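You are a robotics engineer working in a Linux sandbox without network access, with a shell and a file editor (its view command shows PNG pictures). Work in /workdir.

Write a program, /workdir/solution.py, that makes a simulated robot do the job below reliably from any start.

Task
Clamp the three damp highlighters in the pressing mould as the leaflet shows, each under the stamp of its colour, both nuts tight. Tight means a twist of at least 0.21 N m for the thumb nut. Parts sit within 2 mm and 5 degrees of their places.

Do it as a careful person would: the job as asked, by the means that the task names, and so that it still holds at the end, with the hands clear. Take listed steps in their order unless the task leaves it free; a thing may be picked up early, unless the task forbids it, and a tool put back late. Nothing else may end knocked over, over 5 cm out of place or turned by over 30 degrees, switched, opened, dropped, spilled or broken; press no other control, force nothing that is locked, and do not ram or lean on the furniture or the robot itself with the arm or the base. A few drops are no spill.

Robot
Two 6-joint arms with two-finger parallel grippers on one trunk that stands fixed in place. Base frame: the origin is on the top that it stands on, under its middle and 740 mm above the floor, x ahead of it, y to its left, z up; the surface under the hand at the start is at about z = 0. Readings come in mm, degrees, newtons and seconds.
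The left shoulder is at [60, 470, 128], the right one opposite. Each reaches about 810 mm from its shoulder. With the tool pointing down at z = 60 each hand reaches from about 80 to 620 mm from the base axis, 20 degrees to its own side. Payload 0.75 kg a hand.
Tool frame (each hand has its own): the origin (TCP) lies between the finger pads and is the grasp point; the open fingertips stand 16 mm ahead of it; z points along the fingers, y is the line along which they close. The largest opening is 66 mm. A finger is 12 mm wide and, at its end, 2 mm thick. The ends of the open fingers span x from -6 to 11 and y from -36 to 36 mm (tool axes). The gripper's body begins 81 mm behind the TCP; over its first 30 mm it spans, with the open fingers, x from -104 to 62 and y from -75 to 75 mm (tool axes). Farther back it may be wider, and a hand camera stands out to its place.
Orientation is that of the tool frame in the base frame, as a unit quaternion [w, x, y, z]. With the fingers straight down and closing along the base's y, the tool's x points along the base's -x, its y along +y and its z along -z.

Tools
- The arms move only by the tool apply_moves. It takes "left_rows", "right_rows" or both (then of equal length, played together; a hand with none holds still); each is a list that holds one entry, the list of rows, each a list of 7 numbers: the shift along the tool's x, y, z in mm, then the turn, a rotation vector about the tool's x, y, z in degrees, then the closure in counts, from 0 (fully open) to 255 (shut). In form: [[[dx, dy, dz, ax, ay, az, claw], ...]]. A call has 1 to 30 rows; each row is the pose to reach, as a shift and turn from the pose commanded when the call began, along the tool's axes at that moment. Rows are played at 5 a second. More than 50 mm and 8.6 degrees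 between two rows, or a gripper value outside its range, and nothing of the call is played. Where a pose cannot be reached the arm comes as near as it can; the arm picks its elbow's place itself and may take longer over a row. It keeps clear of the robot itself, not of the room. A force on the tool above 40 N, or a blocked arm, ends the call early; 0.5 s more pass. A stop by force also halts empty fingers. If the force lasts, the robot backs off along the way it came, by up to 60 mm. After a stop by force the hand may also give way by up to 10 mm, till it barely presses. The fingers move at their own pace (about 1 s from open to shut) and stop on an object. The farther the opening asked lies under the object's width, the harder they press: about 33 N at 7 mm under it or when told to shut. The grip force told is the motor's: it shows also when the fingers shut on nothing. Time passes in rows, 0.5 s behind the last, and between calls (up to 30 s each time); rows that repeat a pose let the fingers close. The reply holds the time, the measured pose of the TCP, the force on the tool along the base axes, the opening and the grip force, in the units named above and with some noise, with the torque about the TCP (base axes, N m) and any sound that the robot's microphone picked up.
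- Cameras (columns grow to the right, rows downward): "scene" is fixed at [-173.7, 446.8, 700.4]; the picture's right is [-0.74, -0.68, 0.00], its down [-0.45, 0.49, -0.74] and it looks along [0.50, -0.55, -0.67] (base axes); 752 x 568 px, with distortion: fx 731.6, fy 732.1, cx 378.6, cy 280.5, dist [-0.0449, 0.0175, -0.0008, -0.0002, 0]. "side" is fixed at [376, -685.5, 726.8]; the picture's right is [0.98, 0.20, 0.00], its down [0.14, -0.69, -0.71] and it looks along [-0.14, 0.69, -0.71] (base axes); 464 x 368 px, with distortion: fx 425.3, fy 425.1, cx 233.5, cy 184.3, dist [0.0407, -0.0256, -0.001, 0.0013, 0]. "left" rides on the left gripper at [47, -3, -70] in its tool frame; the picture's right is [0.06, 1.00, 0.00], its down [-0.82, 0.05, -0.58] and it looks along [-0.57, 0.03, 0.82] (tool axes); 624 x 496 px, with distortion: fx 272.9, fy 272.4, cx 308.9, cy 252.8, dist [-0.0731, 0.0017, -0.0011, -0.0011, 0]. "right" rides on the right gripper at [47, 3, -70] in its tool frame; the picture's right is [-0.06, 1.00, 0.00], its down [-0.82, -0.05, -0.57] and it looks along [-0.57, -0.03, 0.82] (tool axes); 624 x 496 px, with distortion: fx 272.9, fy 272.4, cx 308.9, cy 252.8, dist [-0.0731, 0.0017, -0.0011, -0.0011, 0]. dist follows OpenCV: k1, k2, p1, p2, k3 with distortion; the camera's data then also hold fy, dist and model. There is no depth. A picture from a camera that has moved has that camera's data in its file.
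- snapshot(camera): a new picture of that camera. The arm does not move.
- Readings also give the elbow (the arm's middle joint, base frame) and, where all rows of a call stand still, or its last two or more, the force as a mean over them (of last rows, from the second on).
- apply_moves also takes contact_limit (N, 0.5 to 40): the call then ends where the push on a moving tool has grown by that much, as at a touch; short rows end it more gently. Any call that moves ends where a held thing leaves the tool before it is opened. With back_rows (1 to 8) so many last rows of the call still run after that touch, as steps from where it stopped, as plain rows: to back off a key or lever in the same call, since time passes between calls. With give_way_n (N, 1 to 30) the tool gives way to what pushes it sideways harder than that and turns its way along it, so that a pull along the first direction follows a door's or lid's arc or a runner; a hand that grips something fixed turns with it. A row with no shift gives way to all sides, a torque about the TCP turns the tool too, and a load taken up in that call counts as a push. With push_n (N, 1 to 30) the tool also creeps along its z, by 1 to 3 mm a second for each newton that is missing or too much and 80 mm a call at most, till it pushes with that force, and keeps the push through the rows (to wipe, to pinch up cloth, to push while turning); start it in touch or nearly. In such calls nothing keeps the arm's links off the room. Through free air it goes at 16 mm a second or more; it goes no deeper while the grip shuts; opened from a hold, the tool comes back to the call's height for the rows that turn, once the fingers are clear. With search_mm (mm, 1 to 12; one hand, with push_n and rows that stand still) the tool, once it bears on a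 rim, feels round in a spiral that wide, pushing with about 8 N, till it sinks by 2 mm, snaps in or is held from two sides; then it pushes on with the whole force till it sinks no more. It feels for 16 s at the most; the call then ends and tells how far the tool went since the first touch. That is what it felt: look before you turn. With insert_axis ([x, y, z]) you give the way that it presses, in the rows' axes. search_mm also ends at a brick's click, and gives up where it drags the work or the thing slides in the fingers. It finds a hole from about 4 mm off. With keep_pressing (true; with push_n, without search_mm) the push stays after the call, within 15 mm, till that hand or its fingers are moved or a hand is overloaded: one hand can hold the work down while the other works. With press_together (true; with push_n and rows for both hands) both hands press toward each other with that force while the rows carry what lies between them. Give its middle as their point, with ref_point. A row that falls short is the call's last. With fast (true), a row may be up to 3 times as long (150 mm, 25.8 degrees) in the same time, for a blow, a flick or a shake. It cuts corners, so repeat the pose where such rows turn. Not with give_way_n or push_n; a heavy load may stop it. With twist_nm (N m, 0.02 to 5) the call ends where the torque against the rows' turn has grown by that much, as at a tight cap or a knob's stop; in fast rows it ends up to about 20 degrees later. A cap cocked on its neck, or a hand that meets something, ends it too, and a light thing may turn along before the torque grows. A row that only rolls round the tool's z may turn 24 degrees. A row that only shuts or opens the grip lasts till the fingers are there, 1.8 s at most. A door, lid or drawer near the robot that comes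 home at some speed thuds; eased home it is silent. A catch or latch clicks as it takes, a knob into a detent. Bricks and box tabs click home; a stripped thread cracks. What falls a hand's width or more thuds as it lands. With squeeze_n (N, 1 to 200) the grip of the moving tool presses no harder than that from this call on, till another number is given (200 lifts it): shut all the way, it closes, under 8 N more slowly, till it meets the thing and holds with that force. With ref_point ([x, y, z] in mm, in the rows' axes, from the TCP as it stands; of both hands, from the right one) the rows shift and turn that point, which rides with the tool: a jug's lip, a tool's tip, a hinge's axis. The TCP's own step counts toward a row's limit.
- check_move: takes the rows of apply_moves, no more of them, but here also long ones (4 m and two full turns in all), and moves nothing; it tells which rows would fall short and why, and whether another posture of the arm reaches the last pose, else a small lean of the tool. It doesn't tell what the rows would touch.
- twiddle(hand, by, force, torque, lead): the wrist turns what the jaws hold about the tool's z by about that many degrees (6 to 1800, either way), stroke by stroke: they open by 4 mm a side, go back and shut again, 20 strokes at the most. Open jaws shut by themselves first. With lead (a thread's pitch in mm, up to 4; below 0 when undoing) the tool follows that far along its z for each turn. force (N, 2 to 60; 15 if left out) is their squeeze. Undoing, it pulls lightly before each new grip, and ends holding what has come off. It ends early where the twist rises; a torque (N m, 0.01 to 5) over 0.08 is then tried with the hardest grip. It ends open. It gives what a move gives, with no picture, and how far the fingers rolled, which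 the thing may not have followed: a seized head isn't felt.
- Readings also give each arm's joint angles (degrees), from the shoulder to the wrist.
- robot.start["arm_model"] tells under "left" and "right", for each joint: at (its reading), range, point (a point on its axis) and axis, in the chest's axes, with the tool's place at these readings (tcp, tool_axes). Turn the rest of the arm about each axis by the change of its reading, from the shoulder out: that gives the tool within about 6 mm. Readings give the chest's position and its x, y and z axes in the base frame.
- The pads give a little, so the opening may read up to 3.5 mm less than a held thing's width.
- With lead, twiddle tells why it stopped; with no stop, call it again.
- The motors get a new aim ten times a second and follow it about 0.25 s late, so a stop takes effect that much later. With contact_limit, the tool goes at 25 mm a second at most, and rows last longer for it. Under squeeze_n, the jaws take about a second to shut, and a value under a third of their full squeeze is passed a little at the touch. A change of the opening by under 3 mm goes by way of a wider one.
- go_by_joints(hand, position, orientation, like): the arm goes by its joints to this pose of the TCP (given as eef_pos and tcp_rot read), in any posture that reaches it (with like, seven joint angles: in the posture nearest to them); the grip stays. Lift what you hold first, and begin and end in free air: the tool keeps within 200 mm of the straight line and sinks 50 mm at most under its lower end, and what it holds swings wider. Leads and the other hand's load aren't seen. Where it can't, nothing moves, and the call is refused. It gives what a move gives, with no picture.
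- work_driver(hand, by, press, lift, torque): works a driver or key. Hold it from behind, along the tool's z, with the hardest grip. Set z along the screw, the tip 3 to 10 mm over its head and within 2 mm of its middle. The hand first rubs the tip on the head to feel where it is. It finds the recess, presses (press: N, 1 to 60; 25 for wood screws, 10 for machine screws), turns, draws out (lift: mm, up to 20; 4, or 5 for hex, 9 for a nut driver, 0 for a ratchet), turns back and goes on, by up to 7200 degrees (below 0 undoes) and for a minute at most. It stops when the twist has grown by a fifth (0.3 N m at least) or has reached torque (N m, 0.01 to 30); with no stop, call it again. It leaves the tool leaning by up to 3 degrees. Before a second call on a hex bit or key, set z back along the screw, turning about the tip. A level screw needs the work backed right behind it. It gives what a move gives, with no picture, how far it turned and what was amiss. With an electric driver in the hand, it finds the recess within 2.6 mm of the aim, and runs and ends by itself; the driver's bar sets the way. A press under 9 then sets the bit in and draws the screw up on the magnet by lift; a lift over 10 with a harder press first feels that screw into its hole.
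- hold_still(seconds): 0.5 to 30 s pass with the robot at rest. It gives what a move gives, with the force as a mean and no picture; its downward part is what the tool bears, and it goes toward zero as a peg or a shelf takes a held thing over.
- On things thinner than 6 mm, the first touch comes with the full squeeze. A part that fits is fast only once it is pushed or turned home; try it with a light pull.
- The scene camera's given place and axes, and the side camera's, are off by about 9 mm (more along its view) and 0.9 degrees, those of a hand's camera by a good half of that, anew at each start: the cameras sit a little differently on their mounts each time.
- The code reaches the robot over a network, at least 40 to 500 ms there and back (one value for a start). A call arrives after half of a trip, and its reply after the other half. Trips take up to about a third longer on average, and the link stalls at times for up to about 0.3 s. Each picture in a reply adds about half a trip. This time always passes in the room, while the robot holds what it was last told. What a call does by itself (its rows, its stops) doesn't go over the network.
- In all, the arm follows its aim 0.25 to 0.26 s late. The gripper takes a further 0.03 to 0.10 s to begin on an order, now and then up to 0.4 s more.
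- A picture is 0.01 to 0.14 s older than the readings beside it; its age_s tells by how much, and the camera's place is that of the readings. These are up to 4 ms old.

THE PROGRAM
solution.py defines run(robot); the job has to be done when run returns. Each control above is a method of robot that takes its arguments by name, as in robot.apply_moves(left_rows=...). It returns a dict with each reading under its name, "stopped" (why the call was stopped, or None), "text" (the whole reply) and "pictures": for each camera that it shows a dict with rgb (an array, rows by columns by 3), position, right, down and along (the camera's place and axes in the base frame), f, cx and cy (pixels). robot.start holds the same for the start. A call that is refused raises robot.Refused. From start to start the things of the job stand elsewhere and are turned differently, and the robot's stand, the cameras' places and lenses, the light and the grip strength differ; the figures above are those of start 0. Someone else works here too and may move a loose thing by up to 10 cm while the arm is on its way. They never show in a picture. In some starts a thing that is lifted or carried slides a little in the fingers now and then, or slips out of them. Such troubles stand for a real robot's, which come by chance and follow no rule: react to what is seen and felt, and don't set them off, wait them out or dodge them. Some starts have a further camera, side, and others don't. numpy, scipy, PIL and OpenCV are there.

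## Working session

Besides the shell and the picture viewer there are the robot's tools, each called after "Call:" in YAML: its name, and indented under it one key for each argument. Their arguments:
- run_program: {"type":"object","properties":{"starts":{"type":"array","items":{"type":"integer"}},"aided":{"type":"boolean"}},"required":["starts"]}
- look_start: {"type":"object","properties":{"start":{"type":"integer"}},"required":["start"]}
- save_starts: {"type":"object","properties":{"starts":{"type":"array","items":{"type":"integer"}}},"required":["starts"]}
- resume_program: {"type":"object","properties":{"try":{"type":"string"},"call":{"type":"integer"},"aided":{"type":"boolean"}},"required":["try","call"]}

Start 0 reads:
time_s: 0.0
left_eef_pos: [370.3, 195.0, 223.5]
left_tcp_rot: [-0.005, 0.001, 1.0, 0.004]
left_contact_force: [0.0, 0.5, 0.4]
left_moment: [0.02, 0.01, -0.01]
left_gripper_width: 65.9
left_grip_force: 0.0
left_joint angles: [41.5, 11.4, 0.0, 76.2, 0.0, 93.2, 41.4]
left_elbow: [144.3, 392.4, 411.4]
right_eef_pos: [335.0, -115.4, 223.1]
right_tcp_rot: [-0.003, 0.0, 1.0, -0.005]
right_contact_force: [-0.3, 0.5, 0.1]
right_moment: [0.03, 0.03, -0.01]
right_gripper_width: 65.8
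right_grip_force: 0.1
right_joint angles: [52.2, 18.7, 0.0, 65.6, 0.0, 96.4, 52.1]
right_elbow: [154.9, -347.2, 393.1]
chest position: [-0.0, 0.1, 127.7]
chest axes: [[1.0, 0.0, 0.0], [0.0, 1.0, 0.0], [0.0, 0.0, 1.0]]
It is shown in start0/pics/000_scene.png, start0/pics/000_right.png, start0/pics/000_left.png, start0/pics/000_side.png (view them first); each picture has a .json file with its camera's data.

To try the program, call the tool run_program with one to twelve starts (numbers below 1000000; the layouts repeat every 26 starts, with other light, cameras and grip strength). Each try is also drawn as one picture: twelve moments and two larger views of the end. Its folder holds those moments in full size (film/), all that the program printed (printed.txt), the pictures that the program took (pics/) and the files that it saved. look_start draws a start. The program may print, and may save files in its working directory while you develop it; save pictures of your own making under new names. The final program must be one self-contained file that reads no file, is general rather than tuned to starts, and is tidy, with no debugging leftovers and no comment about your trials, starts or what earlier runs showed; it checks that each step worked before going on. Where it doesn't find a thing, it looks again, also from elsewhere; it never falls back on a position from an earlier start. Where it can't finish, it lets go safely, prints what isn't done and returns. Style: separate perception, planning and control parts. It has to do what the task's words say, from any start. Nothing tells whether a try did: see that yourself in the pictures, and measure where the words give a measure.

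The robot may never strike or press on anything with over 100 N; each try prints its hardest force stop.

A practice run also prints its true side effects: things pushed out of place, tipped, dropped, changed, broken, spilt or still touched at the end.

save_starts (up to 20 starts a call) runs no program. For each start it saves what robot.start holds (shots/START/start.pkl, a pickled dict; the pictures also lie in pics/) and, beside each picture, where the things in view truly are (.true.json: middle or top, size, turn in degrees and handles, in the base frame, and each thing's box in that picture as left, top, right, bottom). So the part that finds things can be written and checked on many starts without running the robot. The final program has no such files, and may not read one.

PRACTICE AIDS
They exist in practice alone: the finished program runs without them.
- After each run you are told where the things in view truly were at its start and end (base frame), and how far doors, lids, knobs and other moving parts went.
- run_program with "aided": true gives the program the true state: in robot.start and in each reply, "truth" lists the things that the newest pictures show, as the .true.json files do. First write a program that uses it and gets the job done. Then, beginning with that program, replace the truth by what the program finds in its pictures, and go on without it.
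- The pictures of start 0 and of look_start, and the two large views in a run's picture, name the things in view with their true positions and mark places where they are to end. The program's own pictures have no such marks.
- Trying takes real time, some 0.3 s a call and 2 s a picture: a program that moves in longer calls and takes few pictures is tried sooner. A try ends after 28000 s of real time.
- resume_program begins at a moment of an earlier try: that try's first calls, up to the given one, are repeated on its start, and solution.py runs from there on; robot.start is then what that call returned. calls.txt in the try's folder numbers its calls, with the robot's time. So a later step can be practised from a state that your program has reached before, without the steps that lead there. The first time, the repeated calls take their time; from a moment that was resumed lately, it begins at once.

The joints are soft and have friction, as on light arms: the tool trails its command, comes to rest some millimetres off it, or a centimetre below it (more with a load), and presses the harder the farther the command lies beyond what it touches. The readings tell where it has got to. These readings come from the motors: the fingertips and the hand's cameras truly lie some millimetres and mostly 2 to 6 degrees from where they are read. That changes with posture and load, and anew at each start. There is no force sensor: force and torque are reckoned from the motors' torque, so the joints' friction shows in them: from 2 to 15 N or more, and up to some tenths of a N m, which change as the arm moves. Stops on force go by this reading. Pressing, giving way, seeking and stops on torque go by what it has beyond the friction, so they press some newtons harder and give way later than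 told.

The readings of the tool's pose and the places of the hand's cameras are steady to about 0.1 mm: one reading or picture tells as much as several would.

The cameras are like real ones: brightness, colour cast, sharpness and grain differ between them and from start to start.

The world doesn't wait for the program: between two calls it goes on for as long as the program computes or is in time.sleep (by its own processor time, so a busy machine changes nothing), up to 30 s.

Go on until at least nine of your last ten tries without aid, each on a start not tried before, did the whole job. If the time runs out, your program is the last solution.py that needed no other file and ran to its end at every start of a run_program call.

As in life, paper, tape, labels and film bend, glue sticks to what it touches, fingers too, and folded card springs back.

```bash
cd /workdir; ls -laR . | head -60; cat start0/pics/*.json; nproc; free -g; python3 -c "import cv2, scipy, numpy, sys; print(cv2.__version__, scipy.__version__, numpy.__version__, sys.version)"
```

```text
.:
total 16
drwxr-xr-x  4 agent agent 4096 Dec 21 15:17 .
drwxr-xr-x 22 root  root  4096 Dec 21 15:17 ..
drwxr-xr-x  2 agent agent 4096 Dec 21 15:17 pics
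drwxr-xr-x  3 agent agent 4096 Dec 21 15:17 start0

./pics:
total 8
drwxr-xr-x 2 agent agent 4096 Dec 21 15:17 .
drwxr-xr-x 4 agent agent 4096 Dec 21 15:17 ..

./start0:
total 12
drwxr-xr-x 3 agent agent 4096 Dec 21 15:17 .
drwxr-xr-x 4 agent agent 4096 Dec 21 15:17 ..
drwxr-xr-x 2 agent agent 4096 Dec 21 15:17 pics

./start0/pics:
total 1548
drwxr-xr-x 2 agent agent   4096 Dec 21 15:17 .
drwxr-xr-x 3 agent agent   4096 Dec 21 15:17 ..
-rw-r--r-- 1 agent agent    274 Jan  1  1970 000_left.json
-rw-r--r-- 1 agent agent 367559 Jan  1  1970 000_left.png
-rw-r--r-- 1 agent agent    274 Jan  1  1970 000_right.json
-rw-r--r-- 1 agent agent 363089 Jan  1  1970 000_right.png
-rw-r--r-- 1 agent agent    276 Jan  1  1970 000_scene.json
-rw-r--r-- 1 agent agent 563132 Jan  1  1970 000_scene.png
-rw-r--r-- 1 agent agent    271 Jan  1  1970 000_side.json
-rw-r--r-- 1 agent agent 260530 Jan  1  1970 000_side.png
{"position": [323.2, 191.3, 294.4], "right": [-0.058, 0.9983, 0.0104], "down": [0.8223, 0.0419, 0.5676], "along": [0.5662, 0.0415, -0.8233], "f": 272.9, "cx": 308.9, "cy": 252.8, "fy": 272.4, "dist": [-0.0731, 0.0017, -0.0011, -0.0011, 0], "model": "radial", "age_s": 0.026}{"position": [289.3, -111.8, 294.4], "right": [0.059, 0.9982, -0.0097], "down": [0.821, -0.0429, 0.5693], "along": [0.568, -0.0416, -0.822], "f": 272.9, "cx": 308.9, "cy": 252.8, "fy": 272.4, "dist": [-0.0731, 0.0017, -0.0011, -0.0011, 0], "model": "radial", "age_s": 0.044}{"position": [-173.7, 446.8, 700.4], "right": [-0.7379, -0.675, 0.0], "down": [-0.4514, 0.4935, -0.7435], "along": [0.5018, -0.5486, -0.6688], "f": 731.6, "cx": 378.6, "cy": 280.5, "fy": 732.1, "dist": [-0.0449, 0.0175, -0.0008, -0.0002, 0], "model": "radial", "age_s": 0.089}{"position": [376.0, -685.5, 726.8], "right": [0.979, 0.204, 0.0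], "down": [0.1446, -0.6938, -0.7055], "along": [-0.1439, 0.6907, -0.7087], "f": 425.3, "cx": 233.5, "cy": 184.3, "fy": 425.1, "dist": [0.0407, -0.0256, -0.001, 0.0013, 0], "model": "radial", "age_s": 0.081}2
               total        used        free      shared  buff/cache   available
Mem:               3           0           3           0           0           3
Swap:              0           0           0
4.12.0 1.16.1 2.3.5 3.13.15 (main, Aug  5 2026, 12:25:43) [GCC 15.3.0]
```

View /workdir/start0/pics/000_scene.png

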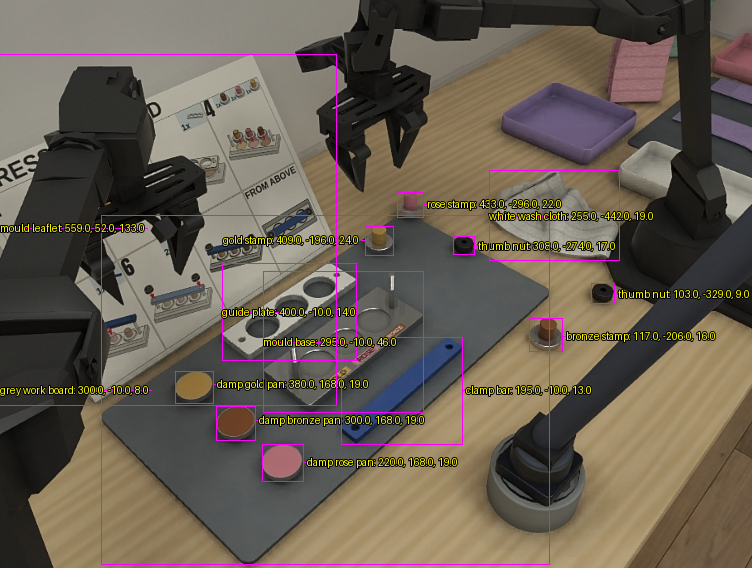

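View /workdir/start0/pics/000_right.png

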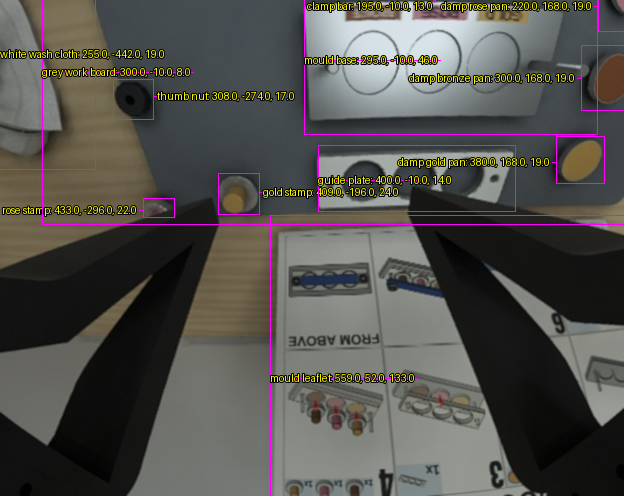

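View /workdir/start0/pics/000_left.png

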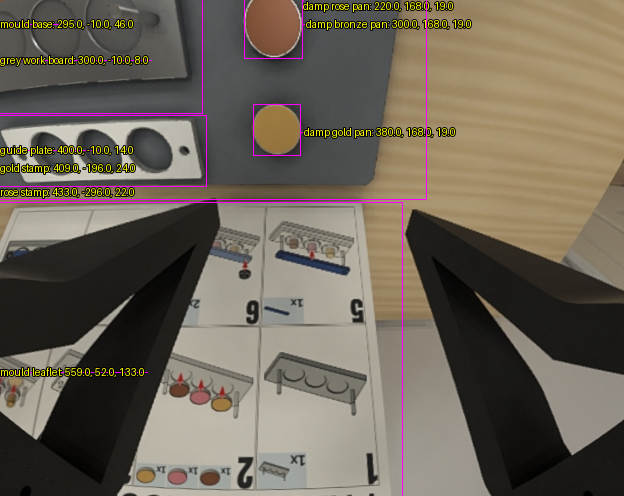

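View /workdir/start0/pics/000_side.png

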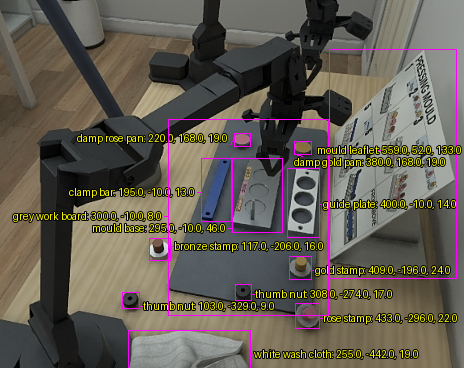

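Call:
save_starts:
  starts: [0,1,2,3,4,5,6,7,8,9,10,11,12]

```text
shots/0: start.pkl, pics/000_scene.true.json, pics/000_right.true.json, pics/000_left.true.json, pics/000_side.true.json
shots/1: start.pkl, pics/000_scene.true.json, pics/000_right.true.json, pics/000_left.true.json, pics/000_side.true.json
shots/2: start.pkl, pics/000_scene.true.json, pics/000_right.true.json, pics/000_left.true.json, pics/000_side.true.json
shots/3: start.pkl, pics/000_scene.true.json, pics/000_right.true.json, pics/000_left.true.json, pics/000_side.true.json
shots/4: start.pkl, pics/000_scene.true.json, pics/000_right.true.json, pics/000_left.true.json, pics/000_side.true.json
shots/5: start.pkl, pics/000_scene.true.json, pics/000_right.true.json, pics/000_left.true.json, pics/000_side.true.json
shots/6: start.pkl, pics/000_scene.true.json, pics/000_right.true.json, pics/000_left.true.json, pics/000_side.true.json
shots/7: start.pkl, pics/000_scene.true.json, pics/000_right.true.json, pics/000_left.true.json, pics/000_side.true.json
shots/8: start.pkl, pics/000_scene.true.json, pics/000_right.true.json, pics/000_left.true.json, pics/000_side.true.json
shots/9: start.pkl, pics/000_scene.true.json, pics/000_right.true.json, pics/000_left.true.json, pics/000_side.true.json
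shots/10: start.pkl, pics/000_scene.true.json, pics/000_right.true.json, pics/000_left.true.json, pics/000_side.true.json
shots/11: start.pkl, pics/000_scene.true.json, pics/000_right.true.json, pics/000_left.true.json, pics/000_side.true.json
shots/12: start.pkl, pics/000_scene.true.json, pics/000_right.true.json, pics/000_left.true.json, pics/000_side.true.json
```

```bash
cd /workdir; ls -R shots/0; cat shots/0/pics/000_scene.true.json; python3 -c "
import pickle
s=pickle.load(open('shots/0/start.pkl','rb'))
for k,v in s.items():
    if k=='pictures':
        for c,p in v.items(): print(c,{a:(b if a!='rgb' else b.shape) for a,b in p.items()})
    else: print(k,':',v)
"
```

```text
shots/0:
pics
start.pkl

shots/0/pics:
000_left.json
000_left.png
000_left.true.json
000_right.json
000_right.png
000_right.true.json
000_scene.json
000_scene.png
000_scene.true.json
000_side.json
000_side.png
000_side.true.json
{"time_s": 0.0, "things": [{"name": "damp gold pan", "centre": [380.0, 168.0, 19.0], "size": [44.0, 44.0, 8.0], "yaw": 90.0, "tilt": 0, "foot_top_z": [15.0, 23.0], "box": [175, 371, 213, 403]}, {"name": "gold stamp", "centre": [409.0, -196.0, 24.0], "size": [42.0, 42.0, 32.0], "yaw": -56.0, "tilt": 0, "foot_top_z": [8.0, 40.0], "box": [365, 226, 393, 255]}, {"name": "damp rose pan", "centre": [220.0, 168.0, 19.0], "size": [44.0, 44.0, 8.0], "yaw": 90.0, "tilt": 0, "foot_top_z": [15.0, 23.0], "box": [262, 444, 303, 481]}, {"name": "rose stamp", "centre": [433.0, -296.0, 22.0], "size": [42.0, 42.0, 32.0], "yaw": 137.0, "tilt": 20, "foot_top_z": [-1.0, 45.0], "box": [397, 192, 423, 217]}, {"name": "damp bronze pan", "centre": [300.0, 168.0, 19.0], "size": [44.0, 44.0, 8.0], "yaw": 90.0, "tilt": 0, "foot_top_z": [15.0, 23.0], "box": [216, 406, 255, 440]}, {"name": "bronze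 stamp", "centre": [117.0, -206.0, 16.0], "size": [42.0, 42.0, 32.0], "yaw": 38.0, "tilt": 0, "foot_top_z": [0.0, 32.0], "box": [529, 318, 562, 351]}, {"name": "guide plate", "centre": [400.0, -10.0, 14.0], "size": [198.0, 56.0, 12.0], "yaw": -90.0, "tilt": 0, "foot_top_z": [8.0, 20.0], "box": [222, 263, 356, 360]}, {"name": "clamp bar", "centre": [195.0, -10.0, 13.0], "size": [198.0, 26.0, 10.0], "yaw": -90.0, "tilt": 0, "foot_top_z": [8.0, 18.0], "box": [341, 337, 462, 444]}, {"name": "thumb nut", "centre": [103.0, -329.0, 9.0], "size": [30.0, 30.0, 17.0], "yaw": -165.0, "tilt": 0, "foot_top_z": [0.0, 17.0], "box": [591, 283, 614, 303]}, {"name": "thumb nut", "centre": [308.0, -274.0, 17.0], "size": [30.0, 30.0, 17.0], "yaw": 81.0, "tilt": 0, "foot_top_z": [8.0, 25.0], "box": [453, 236, 474, 254]}, {"name": "mould base", "centre": [295.0, -10.0, 46.0], "size": [210.0, 84.0, 76.0], "yaw": -90.0, "tilt": 0, "foot_top_z": [8.0, 84.0], "box": [263, 271, 423, 412]}, {"name": "grey work board", "centre": [300.0, -10.0, 8.0], "size": [560.0, 280.0, 15.0], "yaw": -90.0, "tilt": 0, "foot_top_z": [0.0, 15.0], "box": [101, 215, 549, 564]}, {"name": "mould leaflet", "centre": [559.0, 52.0, 133.0], "size": [420.0, 193.0, 265.0], "yaw": -89.0, "tilt": 0, "foot_top_z": [0.0, 265.0], "box": [-8, 54, 336, 405]}, {"name": "white wash cloth", "centre": [255.0, -442.0, 19.0], "corners": [[156.0, -466.0, 21.0], [320.0, -505.0, 3.0], [328.0, -367.0, 13.0], [144.0, -398.0, 16.0]], "top_z": 82.0, "box": [489, 170, 619, 260]}]}stopped : None
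text : time_s: 0.0
left_eef_pos: [370.3, 195.0, 223.5]
left_tcp_rot: [-0.005, 0.001, 1.0, 0.004]
left_contact_force: [0.0, 0.5, 0.4]
left_moment: [0.02, 0.01, -0.01]
left_gripper_width: 65.9
left_grip_force: 0.0
left_joint angles: [41.5, 11.4, 0.0, 76.2, 0.0, 93.2, 41.4]
left_elbow: [144.3, 392.4, 411.4]
right_eef_pos: [335.0, -115.4, 223.1]
right_tcp_rot: [-0.003, 0.0, 1.0, -0.005]
right_contact_force: [-0.3, 0.5, 0.1]
right_moment: [0.03, 0.03, -0.01]
right_gripper_width: 65.8
right_grip_force: 0.1
right_joint angles: [52.2, 18.7, 0.0, 65.6, 0.0, 96.4, 52.1]
right_elbow: [154.9, -347.2, 393.1]
chest position: [-0.0, 0.1, 127.7]
chest axes: [[1.0, 0.0, 0.0], [0.0, 1.0, 0.0], [0.0, 0.0, 1.0]]
time_s : 0.0
left_eef_pos : [370.3, 195.0, 223.5]
left_tcp_rot : [-0.005, 0.001, 1.0, 0.004]
left_contact_force : [0.0, 0.5, 0.4]
left_moment : [0.02, 0.01, -0.01]
left_gripper_width : 65.9
left_grip_force : 0.0
left_joint angles : [41.5, 11.4, 0.0, 76.2, 0.0, 93.2, 41.4]
left_elbow : [144.3, 392.4, 411.4]
right_eef_pos : [335.0, -115.4, 223.1]
right_tcp_rot : [-0.003, 0.0, 1.0, -0.005]
right_contact_force : [-0.3, 0.5, 0.1]
right_moment : [0.03, 0.03, -0.01]
right_gripper_width : 65.8
right_grip_force : 0.1
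right_joint angles : [52.2, 18.7, 0.0, 65.6, 0.0, 96.4, 52.1]
right_elbow : [154.9, -347.2, 393.1]
chest position : [-0.0, 0.1, 127.7]
chest axes : [[1.0, 0.0, 0.0], [0.0, 1.0, 0.0], [0.0, 0.0, 1.0]]
scene {'position': array([-173.7,  446.8,  700.4]), 'right': array([-0.7379, -0.675 ,  0.    ]), 'down': array([-0.4514,  0.4935, -0.7435]), 'along': array([ 0.5018, -0.5486, -0.6688]), 'f': 731.6, 'cx': 378.6, 'cy': 280.5, 'fy': 732.1, 'dist': array([-0.0449,  0.0175, -0.0008, -0.0002,  0.    ]), 'model': 'radial', 'age_s': 0.089, 'rgb': (568, 752, 3)}
right {'position': array([ 289.3, -111.8,  294.4]), 'right': array([ 0.059 ,  0.9982, -0.0097]), 'down': array([ 0.821 , -0.0429,  0.5693]), 'along': array([ 0.568 , -0.0416, -0.822 ]), 'f': 272.9, 'cx': 308.9, 'cy': 252.8, 'fy': 272.4, 'dist': array([-0.0731,  0.0017, -0.0011, -0.0011,  0.    ]), 'model': 'radial', 'age_s': 0.044, 'rgb': (496, 624, 3)}
left {'position': array([323.2, 191.3, 294.4]), 'right': array([-0.058 ,  0.9983,  0.0104]), 'down': array([0.8223, 0.0419, 0.5676]), 'along': array([ 0.5662,  0.0415, -0.8233]), 'f': 272.9, 'cx': 308.9, 'cy': 252.8, 'fy': 272.4, 'dist': array([-0.0731,  0.0017, -0.0011, -0.0011,  0.    ]), 'model': 'radial', 'age_s': 0.026, 'rgb': (496, 624, 3)}
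side {'position': array([ 376. , -685.5,  726.8]), 'right': array([0.979, 0.204, 0.   ]), 'down': array([ 0.1446, -0.6938, -0.7055]), 'along': array([-0.1439,  0.6907, -0.7087]), 'f': 425.3, 'cx': 233.5, 'cy': 184.3, 'fy': 425.1, 'dist': array([ 0.0407, -0.0256, -0.001 ,  0.0013,  0.    ]), 'model': 'radial', 'age_s': 0.081, 'rgb': (368, 464, 3)}
arm_model : {'left': {'at': [41.55, 11.35, 0.0, 76.21, 0.02, 93.24, 41.4], 'range': [[-175.0, 175.0], [-104.0, 70.0], [0.0, 0.0], [2.0, 178.0], [-175.0, 175.0], [-105.0, 126.0], [-175.0, 175.0]], 'point': [[60.0, 470.0, -48.0], [60.0, 470.0, 0.0], [60.0, 470.0, 0.0], [147.9, 392.1, 282.4], [297.5, 259.6, 290.9], [372.2, 193.3, 295.2], [371.1, 194.3, 190.5]], 'axis': [[0.0, 0.0, -1.0], [0.6632, 0.7484, 0.0], [0.0, 0.0, 0.0], [0.6632, 0.7484, 0.0], [-0.7478, 0.6626, -0.0425], [0.6632, 0.7484, -0.0003], [0.0107, -0.009, 0.9999]], 'slides': [False, False, False, False, False, False, False], 'tcp': [370.2, 195.1, 95.5], 'tool_axes': [[-0.9999, 0.0018, 0.01], [0.0018, 1.0, 0.009], [-0.0099, 0.009, -0.9999]]}, 'right': {'at': [52.2, 18.71, 0.0, 65.61, 0.02, 96.42, 52.12], 'range': [[-175.0, 175.0], [-104.0, 70.0], [0.0, 0.0], [2.0, 178.0], [-175.0, 175.0], [-105.0, 126.0], [-175.0, 175.0]], 'point': [[60.0, -470.0, -48.0], [60.0, -470.0, 0.0], [60.0, -470.0, 0.0], [153.6, -349.4, 265.1], [275.5, -192.1, 284.8], [336.5, -113.5, 294.7], [335.7, -114.6, 190.0]], 'axis': [[0.0, 0.0, 1.0], [-0.7901, 0.6129, 0.0], [0.0, 0.0, 0.0], [-0.7901, 0.6129, 0.0], [0.6099, 0.7863, 0.0988], [-0.7902, 0.6129, 0.0003], [-0.0083, -0.0102, -0.9999]], 'slides': [False, False, False, False, False, False, False], 'tcp': [335.0, -115.5, 95.0], 'tool_axes': [[-1.0, -0.0007, 0.0075], [-0.0007, 0.9999, -0.0102], [-0.0075, -0.0102, -0.9999]]}}
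```

Call:
save_starts:
  starts: [13,14,15,16,17,18,19,20,21,22,23,24,25]

```text
shots/13: start.pkl, pics/000_scene.true.json, pics/000_right.true.json, pics/000_left.true.json, pics/000_side.true.json
shots/14: start.pkl, pics/000_scene.true.json, pics/000_right.true.json, pics/000_left.true.json, pics/000_side.true.json
shots/15: start.pkl, pics/000_scene.true.json, pics/000_right.true.json, pics/000_left.true.json, pics/000_side.true.json
shots/16: start.pkl, pics/000_scene.true.json, pics/000_right.true.json, pics/000_left.true.json, pics/000_side.true.json
shots/17: start.pkl, pics/000_scene.true.json, pics/000_right.true.json, pics/000_left.true.json, pics/000_side.true.json
shots/18: start.pkl, pics/000_scene.true.json, pics/000_right.true.json, pics/000_left.true.json, pics/000_side.true.json
shots/19: start.pkl, pics/000_scene.true.json, pics/000_right.true.json, pics/000_left.true.json, pics/000_side.true.json
shots/20: start.pkl, pics/000_scene.true.json, pics/000_right.true.json, pics/000_left.true.json, pics/000_side.true.json
shots/21: start.pkl, pics/000_scene.true.json, pics/000_right.true.json, pics/000_left.true.json, pics/000_side.true.json
shots/22: start.pkl, pics/000_scene.true.json, pics/000_right.true.json, pics/000_left.true.json, pics/000_side.true.json
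shots/23: start.pkl, pics/000_scene.true.json, pics/000_right.true.json, pics/000_left.true.json, pics/000_side.true.json
shots/24: start.pkl, pics/000_scene.true.json, pics/000_right.true.json, pics/000_left.true.json, pics/000_side.true.json
shots/25: start.pkl, pics/000_scene.true.json, pics/000_right.true.json, pics/000_left.true.json, pics/000_side.true.json
```

```bash
cd /workdir; cat > show.py <<'E'
import json,sys,glob,os
for s in range(26):
    d={}
    for f in glob.glob(f'shots/{s}/pics/*.true.json'):
        for t in json.load(open(f))['things']:
            d[(t['name'],tuple(t['centre']))]=t
    print('== start',s, [os.path.basename(f) for f in glob.glob(f'shots/{s}/pics/*.png')])
    for k,t in sorted(d.items()):
        print('   ',t['name'],t['centre'],t.get('size'),t.get('yaw'),t.get('tilt'),t.get('foot_top_z'))
E
python3 show.py | head -230
```

```text
== start 0 ['000_scene.png', '000_left.png', '000_right.png', '000_side.png']
    bronze stamp [117.0, -206.0, 16.0] [42.0, 42.0, 32.0] 38.0 0 [0.0, 32.0]
    clamp bar [195.0, -10.0, 13.0] [198.0, 26.0, 10.0] -90.0 0 [8.0, 18.0]
    damp bronze pan [300.0, 168.0, 19.0] [44.0, 44.0, 8.0] 90.0 0 [15.0, 23.0]
    damp gold pan [380.0, 168.0, 19.0] [44.0, 44.0, 8.0] 90.0 0 [15.0, 23.0]
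    damp rose pan [220.0, 168.0, 19.0] [44.0, 44.0, 8.0] 90.0 0 [15.0, 23.0]
    gold stamp [409.0, -196.0, 24.0] [42.0, 42.0, 32.0] -56.0 0 [8.0, 40.0]
    grey work board [300.0, -10.0, 8.0] [560.0, 280.0, 15.0] -90.0 0 [0.0, 15.0]
    guide plate [400.0, -10.0, 14.0] [198.0, 56.0, 12.0] -90.0 0 [8.0, 20.0]
    mould base [295.0, -10.0, 46.0] [210.0, 84.0, 76.0] -90.0 0 [8.0, 84.0]
    mould leaflet [559.0, 52.0, 133.0] [420.0, 193.0, 265.0] -89.0 0 [0.0, 265.0]
    rose stamp [433.0, -296.0, 22.0] [42.0, 42.0, 32.0] 137.0 20 [-1.0, 45.0]
    thumb nut [103.0, -329.0, 9.0] [30.0, 30.0, 17.0] -165.0 0 [0.0, 17.0]
    thumb nut [308.0, -274.0, 17.0] [30.0, 30.0, 17.0] 81.0 0 [8.0, 25.0]
    white wash cloth [255.0, -442.0, 19.0] None None None None
== start 1 ['000_scene.png', '000_left.png', '000_right.png', '000_side.png']
    bronze stamp [477.0, -304.0, 21.0] [42.0, 42.0, 32.0] -150.0 15 [-2.0, 43.0]
    clamp bar [139.0, 60.0, 5.0] [198.0, 26.0, 10.0] 82.0 0 [0.0, 10.0]
    damp bronze pan [350.0, 168.0, 19.0] [44.0, 44.0, 8.0] 90.0 0 [15.0, 23.0]
    damp gold pan [430.0, 168.0, 19.0] [44.0, 44.0, 8.0] 90.0 0 [15.0, 23.0]
    damp rose pan [270.0, 168.0, 19.0] [44.0, 44.0, 8.0] 90.0 0 [15.0, 23.0]
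    gold stamp [250.0, 71.0, 24.0] [42.0, 42.0, 32.0] 71.0 0 [8.0, 40.0]
    grey work board [350.0, -10.0, 8.0] [560.0, 280.0, 15.0] -90.0 0 [0.0, 15.0]
    guide plate [472.0, -97.0, 14.0] [198.0, 56.0, 12.0] 88.0 0 [8.0, 20.0]
    mould base [345.0, -10.0, 46.0] [210.0, 84.0, 76.0] -90.0 0 [8.0, 84.0]
    mould leaflet [615.0, -10.0, 133.0] [420.0, 193.0, 265.0] -90.0 0 [0.0, 265.0]
    rose stamp [337.0, -330.0, 16.0] [42.0, 42.0, 32.0] -73.0 0 [0.0, 32.0]
    thumb nut [200.0, -195.0, 10.0] [30.0, 30.0, 17.0] -120.0 10 [-2.0, 22.0]
    thumb nut [267.0, -169.0, 17.0] [30.0, 30.0, 17.0] 70.0 0 [8.0, 25.0]
    white wash cloth [305.0, -442.0, 19.0] None None None None
== start 2 ['000_scene.png', '000_left.png', '000_right.png', '000_side.png']
    bronze stamp [325.0, -250.0, 24.0] [42.0, 42.0, 32.0] -48.0 0 [8.0, 40.0]
    clamp bar [245.0, -60.0, 13.0] [198.0, 26.0, 10.0] -90.0 0 [8.0, 18.0]
    damp bronze pan [350.0, 118.0, 19.0] [44.0, 44.0, 8.0] 90.0 0 [15.0, 23.0]
    damp gold pan [430.0, 118.0, 19.0] [44.0, 44.0, 8.0] 90.0 0 [15.0, 23.0]
    damp rose pan [270.0, 118.0, 19.0] [44.0, 44.0, 8.0] 90.0 0 [15.0, 23.0]
    gold stamp [166.0, -29.0, 16.0] [42.0, 42.0, 32.0] 177.0 0 [0.0, 32.0]
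    grey work board [350.0, -60.0, 8.0] [560.0, 280.0, 15.0] -90.0 0 [0.0, 15.0]
    guide plate [450.0, -60.0, 14.0] [198.0, 56.0, 12.0] -90.0 0 [8.0, 20.0]
    mould base [345.0, -60.0, 46.0] [210.0, 84.0, 76.0] -90.0 0 [8.0, 84.0]
    mould leaflet [605.0, -47.0, 133.0] [420.0, 193.0, 265.0] -89.0 0 [0.0, 265.0]
    rose stamp [359.0, -356.0, 20.0] [42.0, 42.0, 32.0] 135.0 14 [-2.0, 43.0]
    thumb nut [148.0, -287.0, 9.0] [30.0, 30.0, 17.0] -85.0 0 [0.0, 17.0]
    thumb nut [156.0, -107.0, 9.0] [30.0, 30.0, 17.0] 9.0 0 [0.0, 17.0]
    white wash cloth [305.0, -492.0, 19.0] None None None None
== start 3 ['000_scene.png', '000_left.png', '000_right.png', '000_side.png']
    bronze stamp [116.0, 57.0, 16.0] [42.0, 42.0, 32.0] 53.0 0 [0.0, 32.0]
    clamp bar [138.0, -140.0, 12.0] [198.0, 26.0, 10.0] -179.0 4 [0.0, 23.0]
    damp bronze pan [300.0, 168.0, 19.0] [44.0, 44.0, 8.0] 90.0 0 [15.0, 23.0]
    damp gold pan [380.0, 168.0, 19.0] [44.0, 44.0, 8.0] 90.0 0 [15.0, 23.0]
    damp rose pan [220.0, 168.0, 19.0] [44.0, 44.0, 8.0] 90.0 0 [15.0, 23.0]
    gold stamp [212.0, 16.0, 24.0] [42.0, 42.0, 32.0] 154.0 0 [8.0, 40.0]
    grey work board [300.0, -10.0, 8.0] [560.0, 280.0, 15.0] -90.0 0 [0.0, 15.0]
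    guide plate [400.0, -10.0, 14.0] [198.0, 56.0, 12.0] -90.0 0 [8.0, 20.0]
    mould base [295.0, -10.0, 46.0] [210.0, 84.0, 76.0] -90.0 0 [8.0, 84.0]
    mould leaflet [565.0, -10.0, 133.0] [420.0, 193.0, 265.0] -90.0 0 [0.0, 265.0]
    rose stamp [310.0, -194.0, 24.0] [42.0, 42.0, 32.0] 64.0 0 [8.0, 40.0]
    thumb nut [202.0, -231.0, 17.0] [30.0, 30.0, 17.0] 91.0 0 [8.0, 25.0]
    thumb nut [273.0, -278.0, 17.0] [30.0, 30.0, 17.0] 107.0 0 [8.0, 25.0]
    white wash cloth [255.0, -442.0, 19.0] None None None None
== start 4 ['000_scene.png', '000_left.png', '000_right.png', '000_side.png']
    bronze stamp [140.0, -155.0, 20.0] [42.0, 42.0, 32.0] -120.0 12 [-2.0, 42.0]
    clamp bar [117.0, -4.0, 5.0] [198.0, 26.0, 10.0] -89.0 0 [0.0, 10.0]
    damp bronze pan [300.0, 168.0, 19.0] [44.0, 44.0, 8.0] 90.0 0 [15.0, 23.0]
    damp gold pan [380.0, 168.0, 19.0] [44.0, 44.0, 8.0] 90.0 0 [15.0, 23.0]
    damp rose pan [220.0, 168.0, 19.0] [44.0, 44.0, 8.0] 90.0 0 [15.0, 23.0]
    gold stamp [424.0, -155.0, 24.0] [42.0, 42.0, 32.0] 62.0 0 [8.0, 40.0]
    grey work board [300.0, -10.0, 8.0] [560.0, 280.0, 15.0] -90.0 0 [0.0, 15.0]
    guide plate [413.0, 6.0, 14.0] [198.0, 56.0, 12.0] 92.0 0 [8.0, 20.0]
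    mould base [295.0, -10.0, 46.0] [210.0, 84.0, 76.0] -90.0 0 [8.0, 84.0]
    mould leaflet [565.0, -10.0, 133.0] [420.0, 193.0, 265.0] -90.0 0 [0.0, 265.0]
    rose stamp [281.0, -331.0, 16.0] [42.0, 42.0, 32.0] 6.0 0 [0.0, 32.0]
    thumb nut [210.0, -281.0, 17.0] [30.0, 30.0, 17.0] 156.0 0 [8.0, 25.0]
    thumb nut [367.0, -386.0, 9.0] [30.0, 30.0, 17.0] 5.0 0 [0.0, 17.0]
    white wash cloth [255.0, -442.0, 19.0] None None None None
== start 5 ['000_scene.png', '000_left.png', '000_right.png', '000_side.png']
    bronze stamp [176.0, -261.0, 24.0] [42.0, 42.0, 32.0] 163.0 0 [8.0, 40.0]
    clamp bar [195.0, -10.0, 13.0] [198.0, 26.0, 10.0] -90.0 0 [8.0, 18.0]
    damp bronze pan [300.0, 168.0, 19.0] [44.0, 44.0, 8.0] 90.0 0 [15.0, 23.0]
    damp gold pan [380.0, 168.0, 19.0] [44.0, 44.0, 8.0] 90.0 0 [15.0, 23.0]
    damp rose pan [220.0, 168.0, 19.0] [44.0, 44.0, 8.0] 90.0 0 [15.0, 23.0]
    gold stamp [488.0, -312.0, 16.0] [42.0, 42.0, 32.0] 120.0 0 [0.0, 32.0]
    grey work board [300.0, -10.0, 8.0] [560.0, 280.0, 15.0] -90.0 0 [0.0, 15.0]
    guide plate [400.0, -10.0, 14.0] [198.0, 56.0, 12.0] -90.0 0 [8.0, 20.0]
    mould base [295.0, -10.0, 46.0] [210.0, 84.0, 76.0] -90.0 0 [8.0, 84.0]
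    mould leaflet [561.0, -36.0, 133.0] [420.0, 193.0, 265.0] -89.0 0 [0.0, 265.0]
    rose stamp [376.0, -158.0, 24.0] [42.0, 42.0, 32.0] 10.0 0 [8.0, 40.0]
    thumb nut [118.0, -34.0, 9.0] [30.0, 30.0, 17.0] -127.0 0 [0.0, 17.0]
    thumb nut [374.0, -275.0, 17.0] [30.0, 30.0, 17.0] 84.0 0 [8.0, 25.0]
    white wash cloth [255.0, -442.0, 19.0] None None None None
== start 6 ['000_scene.png', '000_left.png', '000_right.png', '000_side.png']
    bronze stamp [90.0, 3.0, 16.0] [42.0, 42.0, 32.0] 122.0 0 [0.0, 32.0]
    clamp bar [133.0, -149.0, 11.0] [198.0, 26.0, 10.0] 22.0 4 [0.0, 22.0]
    damp bronze pan [300.0, 168.0, 19.0] [44.0, 44.0, 8.0] 90.0 0 [15.0, 23.0]
    damp gold pan [380.0, 168.0, 19.0] [44.0, 44.0, 8.0] 90.0 0 [15.0, 23.0]
    damp rose pan [220.0, 168.0, 19.0] [44.0, 44.0, 8.0] 90.0 0 [15.0, 23.0]
    gold stamp [231.0, -321.0, 16.0] [42.0, 42.0, 32.0] -39.0 0 [0.0, 32.0]
    grey work board [300.0, -10.0, 8.0] [560.0, 280.0, 15.0] -90.0 0 [0.0, 15.0]
    guide plate [400.0, -10.0, 14.0] [198.0, 56.0, 12.0] -90.0 0 [8.0, 20.0]
    mould base [295.0, -10.0, 46.0] [210.0, 84.0, 76.0] -90.0 0 [8.0, 84.0]
    mould leaflet [565.0, -10.0, 133.0] [420.0, 193.0, 265.0] -90.0 0 [0.0, 265.0]
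    rose stamp [337.0, -200.0, 24.0] [42.0, 42.0, 32.0] -2.0 0 [8.0, 40.0]
    thumb nut [199.0, -234.0, 17.0] [30.0, 30.0, 17.0] -174.0 0 [8.0, 25.0]
    thumb nut [436.0, -149.0, 17.0] [30.0, 30.0, 17.0] 94.0 0 [8.0, 25.0]
    white wash cloth [255.0, -442.0, 19.0] None None None None
== start 7 ['000_scene.png', '000_left.png', '000_right.png', '000_side.png']
    bronze stamp [94.0, 108.0, 16.0] [42.0, 42.0, 32.0] -155.0 0 [0.0, 32.0]
    clamp bar [195.0, -10.0, 13.0] [198.0, 26.0, 10.0] -90.0 0 [8.0, 18.0]
    damp bronze pan [300.0, 168.0, 19.0] [44.0, 44.0, 8.0] 90.0 0 [15.0, 23.0]
    damp gold pan [380.0, 168.0, 19.0] [44.0, 44.0, 8.0] 90.0 0 [15.0, 23.0]
    damp rose pan [220.0, 168.0, 19.0] [44.0, 44.0, 8.0] 90.0 0 [15.0, 23.0]
    gold stamp [388.0, -357.0, 16.0] [42.0, 42.0, 32.0] -93.0 0 [0.0, 32.0]
    grey work board [300.0, -10.0, 8.0] [560.0, 280.0, 15.0] -90.0 0 [0.0, 15.0]
    guide plate [400.0, -10.0, 14.0] [198.0, 56.0, 12.0] -90.0 0 [8.0, 20.0]
    mould base [295.0, -10.0, 46.0] [210.0, 84.0, 76.0] -90.0 0 [8.0, 84.0]
    mould leaflet [557.0, -31.0, 133.0] [420.0, 193.0, 265.0] -90.0 0 [0.0, 265.0]
    rose stamp [179.0, -271.0, 24.0] [42.0, 42.0, 32.0] 127.0 0 [8.0, 40.0]
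    thumb nut [325.0, -156.0, 17.0] [30.0, 30.0, 17.0] -24.0 0 [8.0, 25.0]
    thumb nut [394.0, -214.0, 17.0] [30.0, 30.0, 17.0] -85.0 0 [8.0, 25.0]
    white wash cloth [255.0, -442.0, 19.0] None None None None
== start 8 ['000_scene.png', '000_left.png', '000_right.png', '000_side.png']
    bronze stamp [141.0, -145.0, 20.0] [42.0, 42.0, 32.0] 18.0 12 [-1.0, 41.0]
    clamp bar [143.0, -9.0, 11.0] [198.0, 26.0, 10.0] -62.0 6 [0.0, 22.0]
    damp bronze pan [300.0, 168.0, 19.0] [44.0, 44.0, 8.0] 90.0 0 [15.0, 23.0]
    damp gold pan [380.0, 168.0, 19.0] [44.0, 44.0, 8.0] 90.0 0 [15.0, 23.0]
    damp rose pan [220.0, 168.0, 19.0] [44.0, 44.0, 8.0] 90.0 0 [15.0, 23.0]
    gold stamp [317.0, -325.0, 16.0] [42.0, 42.0, 32.0] -178.0 0 [0.0, 32.0]
    grey work board [300.0, -10.0, 8.0] [560.0, 280.0, 15.0] -90.0 0 [0.0, 15.0]
    guide plate [400.0, -10.0, 14.0] [198.0, 56.0, 12.0] -90.0 0 [8.0, 20.0]
    mould base [295.0, -10.0, 46.0] [210.0, 84.0, 76.0] -90.0 0 [8.0, 84.0]
    mould leaflet [565.0, -10.0, 133.0] [420.0, 193.0, 265.0] -90.0 0 [0.0, 265.0]
    rose stamp [416.0, -209.0, 24.0] [42.0, 42.0, 32.0] 144.0 0 [8.0, 40.0]
    thumb nut [202.0, -222.0, 17.0] [30.0, 30.0, 17.0] 36.0 0 [8.0, 25.0]
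    thumb nut [322.0, -160.0, 17.0] [30.0, 30.0, 17.0] 171.0 0 [8.0, 25.0]
    white wash cloth [255.0, -442.0, 19.0] None None None None
== start 9 ['000_scene.png', '000_left.png', '000_right.png', '000_side.png']
    bronze stamp [108.0, -143.0, 16.0] [42.0, 42.0, 32.0] -114.0 0 [0.0, 32.0]
    clamp bar [132.0, 21.0, 10.0] [198.0, 26.0, 10.0] -108.0 6 [0.0, 20.0]
    damp bronze pan [300.0, 168.0, 19.0] [44.0, 44.0, 8.0] 90.0 0 [15.0, 23.0]
    damp gold pan [380.0, 168.0, 19.0] [44.0, 44.0, 8.0] 90.0 0 [15.0, 23.0]
    damp rose pan [220.0, 168.0, 19.0] [44.0, 44.0, 8.0] 90.0 0 [15.0, 23.0]
    gold stamp [415.0, -283.0, 24.0] [42.0, 42.0, 32.0] -60.0 0 [8.0, 40.0]
    grey work board [300.0, -10.0, 8.0] [560.0, 280.0, 15.0] -90.0 0 [0.0, 15.0]
    guide plate [400.0, -10.0, 14.0] [198.0, 56.0, 12.0] -90.0 0 [8.0, 20.0]
    mould base [295.0, -10.0, 46.0] [210.0, 84.0, 76.0] -90.0 0 [8.0, 84.0]
    mould leaflet [565.0, 0.0, 133.0] [420.0, 193.0, 265.0] -89.0 0 [0.0, 265.0]
    rose stamp [417.0, -212.0, 24.0] [42.0, 42.0, 32.0] 11.0 0 [8.0, 40.0]
    thumb nut [199.0, -119.0, 17.0] [30.0, 30.0, 17.0] -15.0 0 [8.0, 25.0]
    thumb nut [218.0, -186.0, 17.0] [30.0, 30.0, 17.0] -16.0 0 [8.0, 25.0]
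    white wash cloth [255.0, -442.0, 19.0] None None None None
== start 10 ['000_scene.png', '000_left.png', '000_right.png', '000_side.png']
    bronze stamp [236.0, -285.0, 24.0] [42.0, 42.0, 32.0] 14.0 0 [8.0, 40.0]
    clamp bar [253.0, -16.0, 13.0] [198.0, 26.0, 10.0] -78.0 0 [8.0, 18.0]
    damp bronze pan [350.0, 118.0, 19.0] [44.0, 44.0, 8.0] 90.0 0 [15.0, 23.0]
    damp gold pan [430.0, 118.0, 19.0] [44.0, 44.0, 8.0] 90.0 0 [15.0, 23.0]
    damp rose pan [270.0, 118.0, 19.0] [44.0, 44.0, 8.0] 90.0 0 [15.0, 23.0]
    gold stamp [119.0, -43.0, 16.0] [42.0, 42.0, 32.0] 28.0 0 [0.0, 32.0]
    grey work board [350.0, -60.0, 8.0] [560.0, 280.0, 15.0] -90.0 0 [0.0, 15.0]
    guide plate [450.0, -60.0, 14.0] [198.0, 56.0, 12.0] -90.0 0 [8.0, 20.0]
    mould base [345.0, -60.0, 46.0] [210.0, 84.0, 76.0] -90.0 0 [8.0, 84.0]
    mould leaflet [607.0, -181.0, 133.0] [420.0, 193.0, 265.0] -91.0 0 [0.0, 265.0]
    rose stamp [316.0, -376.0, 16.0] [42.0, 42.0, 32.0] 49.0 0 [0.0, 32.0]
    thumb nut [406.0, -413.0, 9.0] [30.0, 30.0, 17.0] -84.0 0 [0.0, 17.0]
    thumb nut [433.0, -198.0, 17.0] [30.0, 30.0, 17.0] -112.0 0 [8.0, 25.0]
    white wash cloth [305.0, -492.0, 19.0] None None None None
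== start 11 ['000_scene.png', '000_left.png', '000_right.png', '000_side.png']
    bronze stamp [331.0, -317.0, 16.0] [42.0, 42.0, 32.0] -166.0 0 [0.0, 32.0]
    clamp bar [196.0, -26.0, 13.0] [198.0, 26.0, 10.0] 105.0 0 [8.0, 18.0]
    damp bronze pan [300.0, 168.0, 19.0] [44.0, 44.0, 8.0] 90.0 0 [15.0, 23.0]
    damp gold pan [380.0, 168.0, 19.0] [44.0, 44.0, 8.0] 90.0 0 [15.0, 23.0]
    damp rose pan [220.0, 168.0, 19.0] [44.0, 44.0, 8.0] 90.0 0 [15.0, 23.0]
    gold stamp [215.0, -168.0, 24.0] [42.0, 42.0, 32.0] 29.0 0 [8.0, 40.0]
    grey work board [300.0, -10.0, 8.0] [560.0, 280.0, 15.0] -90.0 0 [0.0, 15.0]
    guide plate [400.0, -10.0, 14.0] [198.0, 56.0, 12.0] -90.0 0 [8.0, 20.0]
    mould base [295.0, -10.0, 46.0] [210.0, 84.0, 76.0] -90.0 0 [8.0, 84.0]
    mould leaflet [565.0, -10.0, 133.0] [420.0, 193.0, 265.0] -90.0 0 [0.0, 265.0]
    rose stamp [108.0, -125.0, 16.0] [42.0, 42.0, 32.0] 108.0 0 [0.0, 32.0]
    thumb nut [297.0, -236.0, 17.0] [30.0, 30.0, 17.0] -170.0 0 [8.0, 25.0]
    thumb nut [436.0, -249.0, 17.0] [30.0, 30.0, 17.0] 6.0 0 [8.0, 25.0]
    white wash cloth [255.0, -442.0, 19.0] None None None None
== start 12 ['000_scene.png', '000_left.png', '000_right.png', '000_side.png']
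    bronze stamp [171.0, -278.0, 24.0] [42.0, 42.0, 32.0] -51.0 0 [8.0, 40.0]
    clamp bar [195.0, -10.0, 13.0] [198.0, 26.0, 10.0] -90.0 0 [8.0, 18.0]
    damp bronze pan [300.0, 168.0, 19.0] [44.0, 44.0, 8.0] 90.0 0 [15.0, 23.0]
    damp gold pan [380.0, 168.0, 19.0] [44.0, 44.0, 8.0] 90.0 0 [15.0, 23.0]
    damp rose pan [220.0, 168.0, 19.0] [44.0, 44.0, 8.0] 90.0 0 [15.0, 23.0]
    gold stamp [150.0, -204.0, 21.0] [42.0, 42.0, 32.0] -169.0 17 [-1.0, 44.0]
    grey work board [300.0, -10.0, 8.0] [560.0, 280.0, 15.0] -90.0 0 [0.0, 15.0]
    guide plate [400.0, -10.0, 14.0] [198.0, 56.0, 12.0] -90.0 0 [8.0, 20.0]
    mould base [295.0, -10.0, 46.0] [210.0, 84.0, 76.0] -90.0 0 [8.0, 84.0]
    mould leaflet [560.0, -24.0, 133.0] [420.0, 193.0, 265.0] -88.0 0 [0.0, 265.0]
    rose stamp [391.0, -150.0, 24.0] [42.0, 42.0, 32.0] 3.0 0 [8.0, 40.0]
    thumb nut [302.0, -269.0, 17.0] [30.0, 30.0, 17.0] -155.0 0 [8.0, 25.0]
    thumb nut [382.0, -260.0, 17.0] [30.0, 30.0, 17.0] -10.0 0 [8.0, 25.0]
    white wash cloth [255.0, -442.0, 19.0] None None None None
== start 13 ['000_scene.png', '000_left.png', '000_right.png', '000_side.png']
    bronze stamp [151.0, -243.0, 22.0] [42.0, 42.0, 32.0] 166.0 18 [-2.0, 45.0]
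    clamp bar [153.0, 109.0, 10.0] [198.0, 26.0, 10.0] -89.0 21 [0.0, 20.0]
    damp bronze pan [300.0, 168.0, 19.0] [44.0, 44.0, 8.0] 90.0 0 [15.0, 23.0]
    damp gold pan [380.0, 168.0, 19.0] [44.0, 44.0, 8.0] 90.0 0 [15.0, 23.0]
    damp rose pan [220.0, 168.0, 19.0] [44.0, 44.0, 8.0] 90.0 0 [15.0, 23.0]
    gold stamp [339.0, -224.0, 24.0] [42.0, 42.0, 32.0] -32.0 0 [8.0, 40.0]
    grey work board [300.0, -10.0, 8.0] [560.0, 280.0, 15.0] -90.0 0 [0.0, 15.0]
    guide plate [412.0, 12.0, 14.0] [198.0, 56.0, 12.0] 82.0 0 [8.0, 20.0]
    mould base [295.0, -10.0, 46.0] [210.0, 84.0, 76.0] -90.0 0 [8.0, 84.0]
    mould leaflet [565.0, -10.0, 133.0] [420.0, 193.0, 265.0] -90.0 0 [0.0, 265.0]
    rose stamp [140.0, -163.0, 20.0] [42.0, 42.0, 32.0] -43.0 12 [-2.0, 42.0]
    thumb nut [350.0, -352.0, 9.0] [30.0, 30.0, 17.0] -15.0 0 [0.0, 17.0]
    thumb nut [431.0, -247.0, 17.0] [30.0, 30.0, 17.0] -176.0 0 [8.0, 25.0]
    white wash cloth [255.0, -442.0, 19.0] None None None None
== start 14 ['000_scene.png', '000_left.png', '000_right.png', '000_side.png']
    bronze stamp [220.0, -182.0, 24.0] [42.0, 42.0, 32.0] 90.0 0 [8.0, 40.0]
    clamp bar [115.0, 86.0, 5.0] [198.0, 26.0, 10.0] 106.0 0 [0.0, 10.0]
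    damp bronze pan [300.0, 168.0, 19.0] [44.0, 44.0, 8.0] 90.0 0 [15.0, 23.0]
    damp gold pan [380.0, 168.0, 19.0] [44.0, 44.0, 8.0] 90.0 0 [15.0, 23.0]
    damp rose pan [220.0, 168.0, 19.0] [44.0, 44.0, 8.0] 90.0 0 [15.0, 23.0]
    gold stamp [149.0, -171.0, 21.0] [42.0, 42.0, 32.0] -113.0 16 [-2.0, 44.0]
    grey work board [300.0, -10.0, 8.0] [560.0, 280.0, 15.0] -90.0 0 [0.0, 15.0]
    guide plate [400.0, -10.0, 14.0] [198.0, 56.0, 12.0] -90.0 0 [8.0, 20.0]
    mould base [295.0, -10.0, 46.0] [210.0, 84.0, 76.0] -90.0 0 [8.0, 84.0]
    mould leaflet [562.0, -18.0, 133.0] [420.0, 193.0, 265.0] -91.0 0 [0.0, 265.0]
    rose stamp [395.0, -349.0, 16.0] [42.0, 42.0, 32.0] 4.0 0 [0.0, 32.0]
    thumb nut [202.0, -249.0, 17.0] [30.0, 30.0, 17.0] -35.0 0 [8.0, 25.0]
    thumb nut [263.0, -328.0, 9.0] [30.0, 30.0, 17.0] -111.0 0 [0.0, 17.0]
    white wash cloth [255.0, -442.0, 19.0] None None None None
== start 15 ['000_scene.png', '000_left.png', '000_right.png', '000_side.png']
    bronze stamp [134.0, -95.0, 16.0] [42.0, 42.0, 32.0] 6.0 0 [0.0, 32.0]
    clamp bar [245.0, -60.0, 13.0] [198.0, 26.0, 10.0] -90.0 0 [8.0, 18.0]
    damp bronze pan [350.0, 118.0, 19.0] [44.0, 44.0, 8.0] 90.0 0 [15.0, 23.0]
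    damp gold pan [430.0, 118.0, 19.0] [44.0, 44.0, 8.0] 90.0 0 [15.0, 23.0]
```

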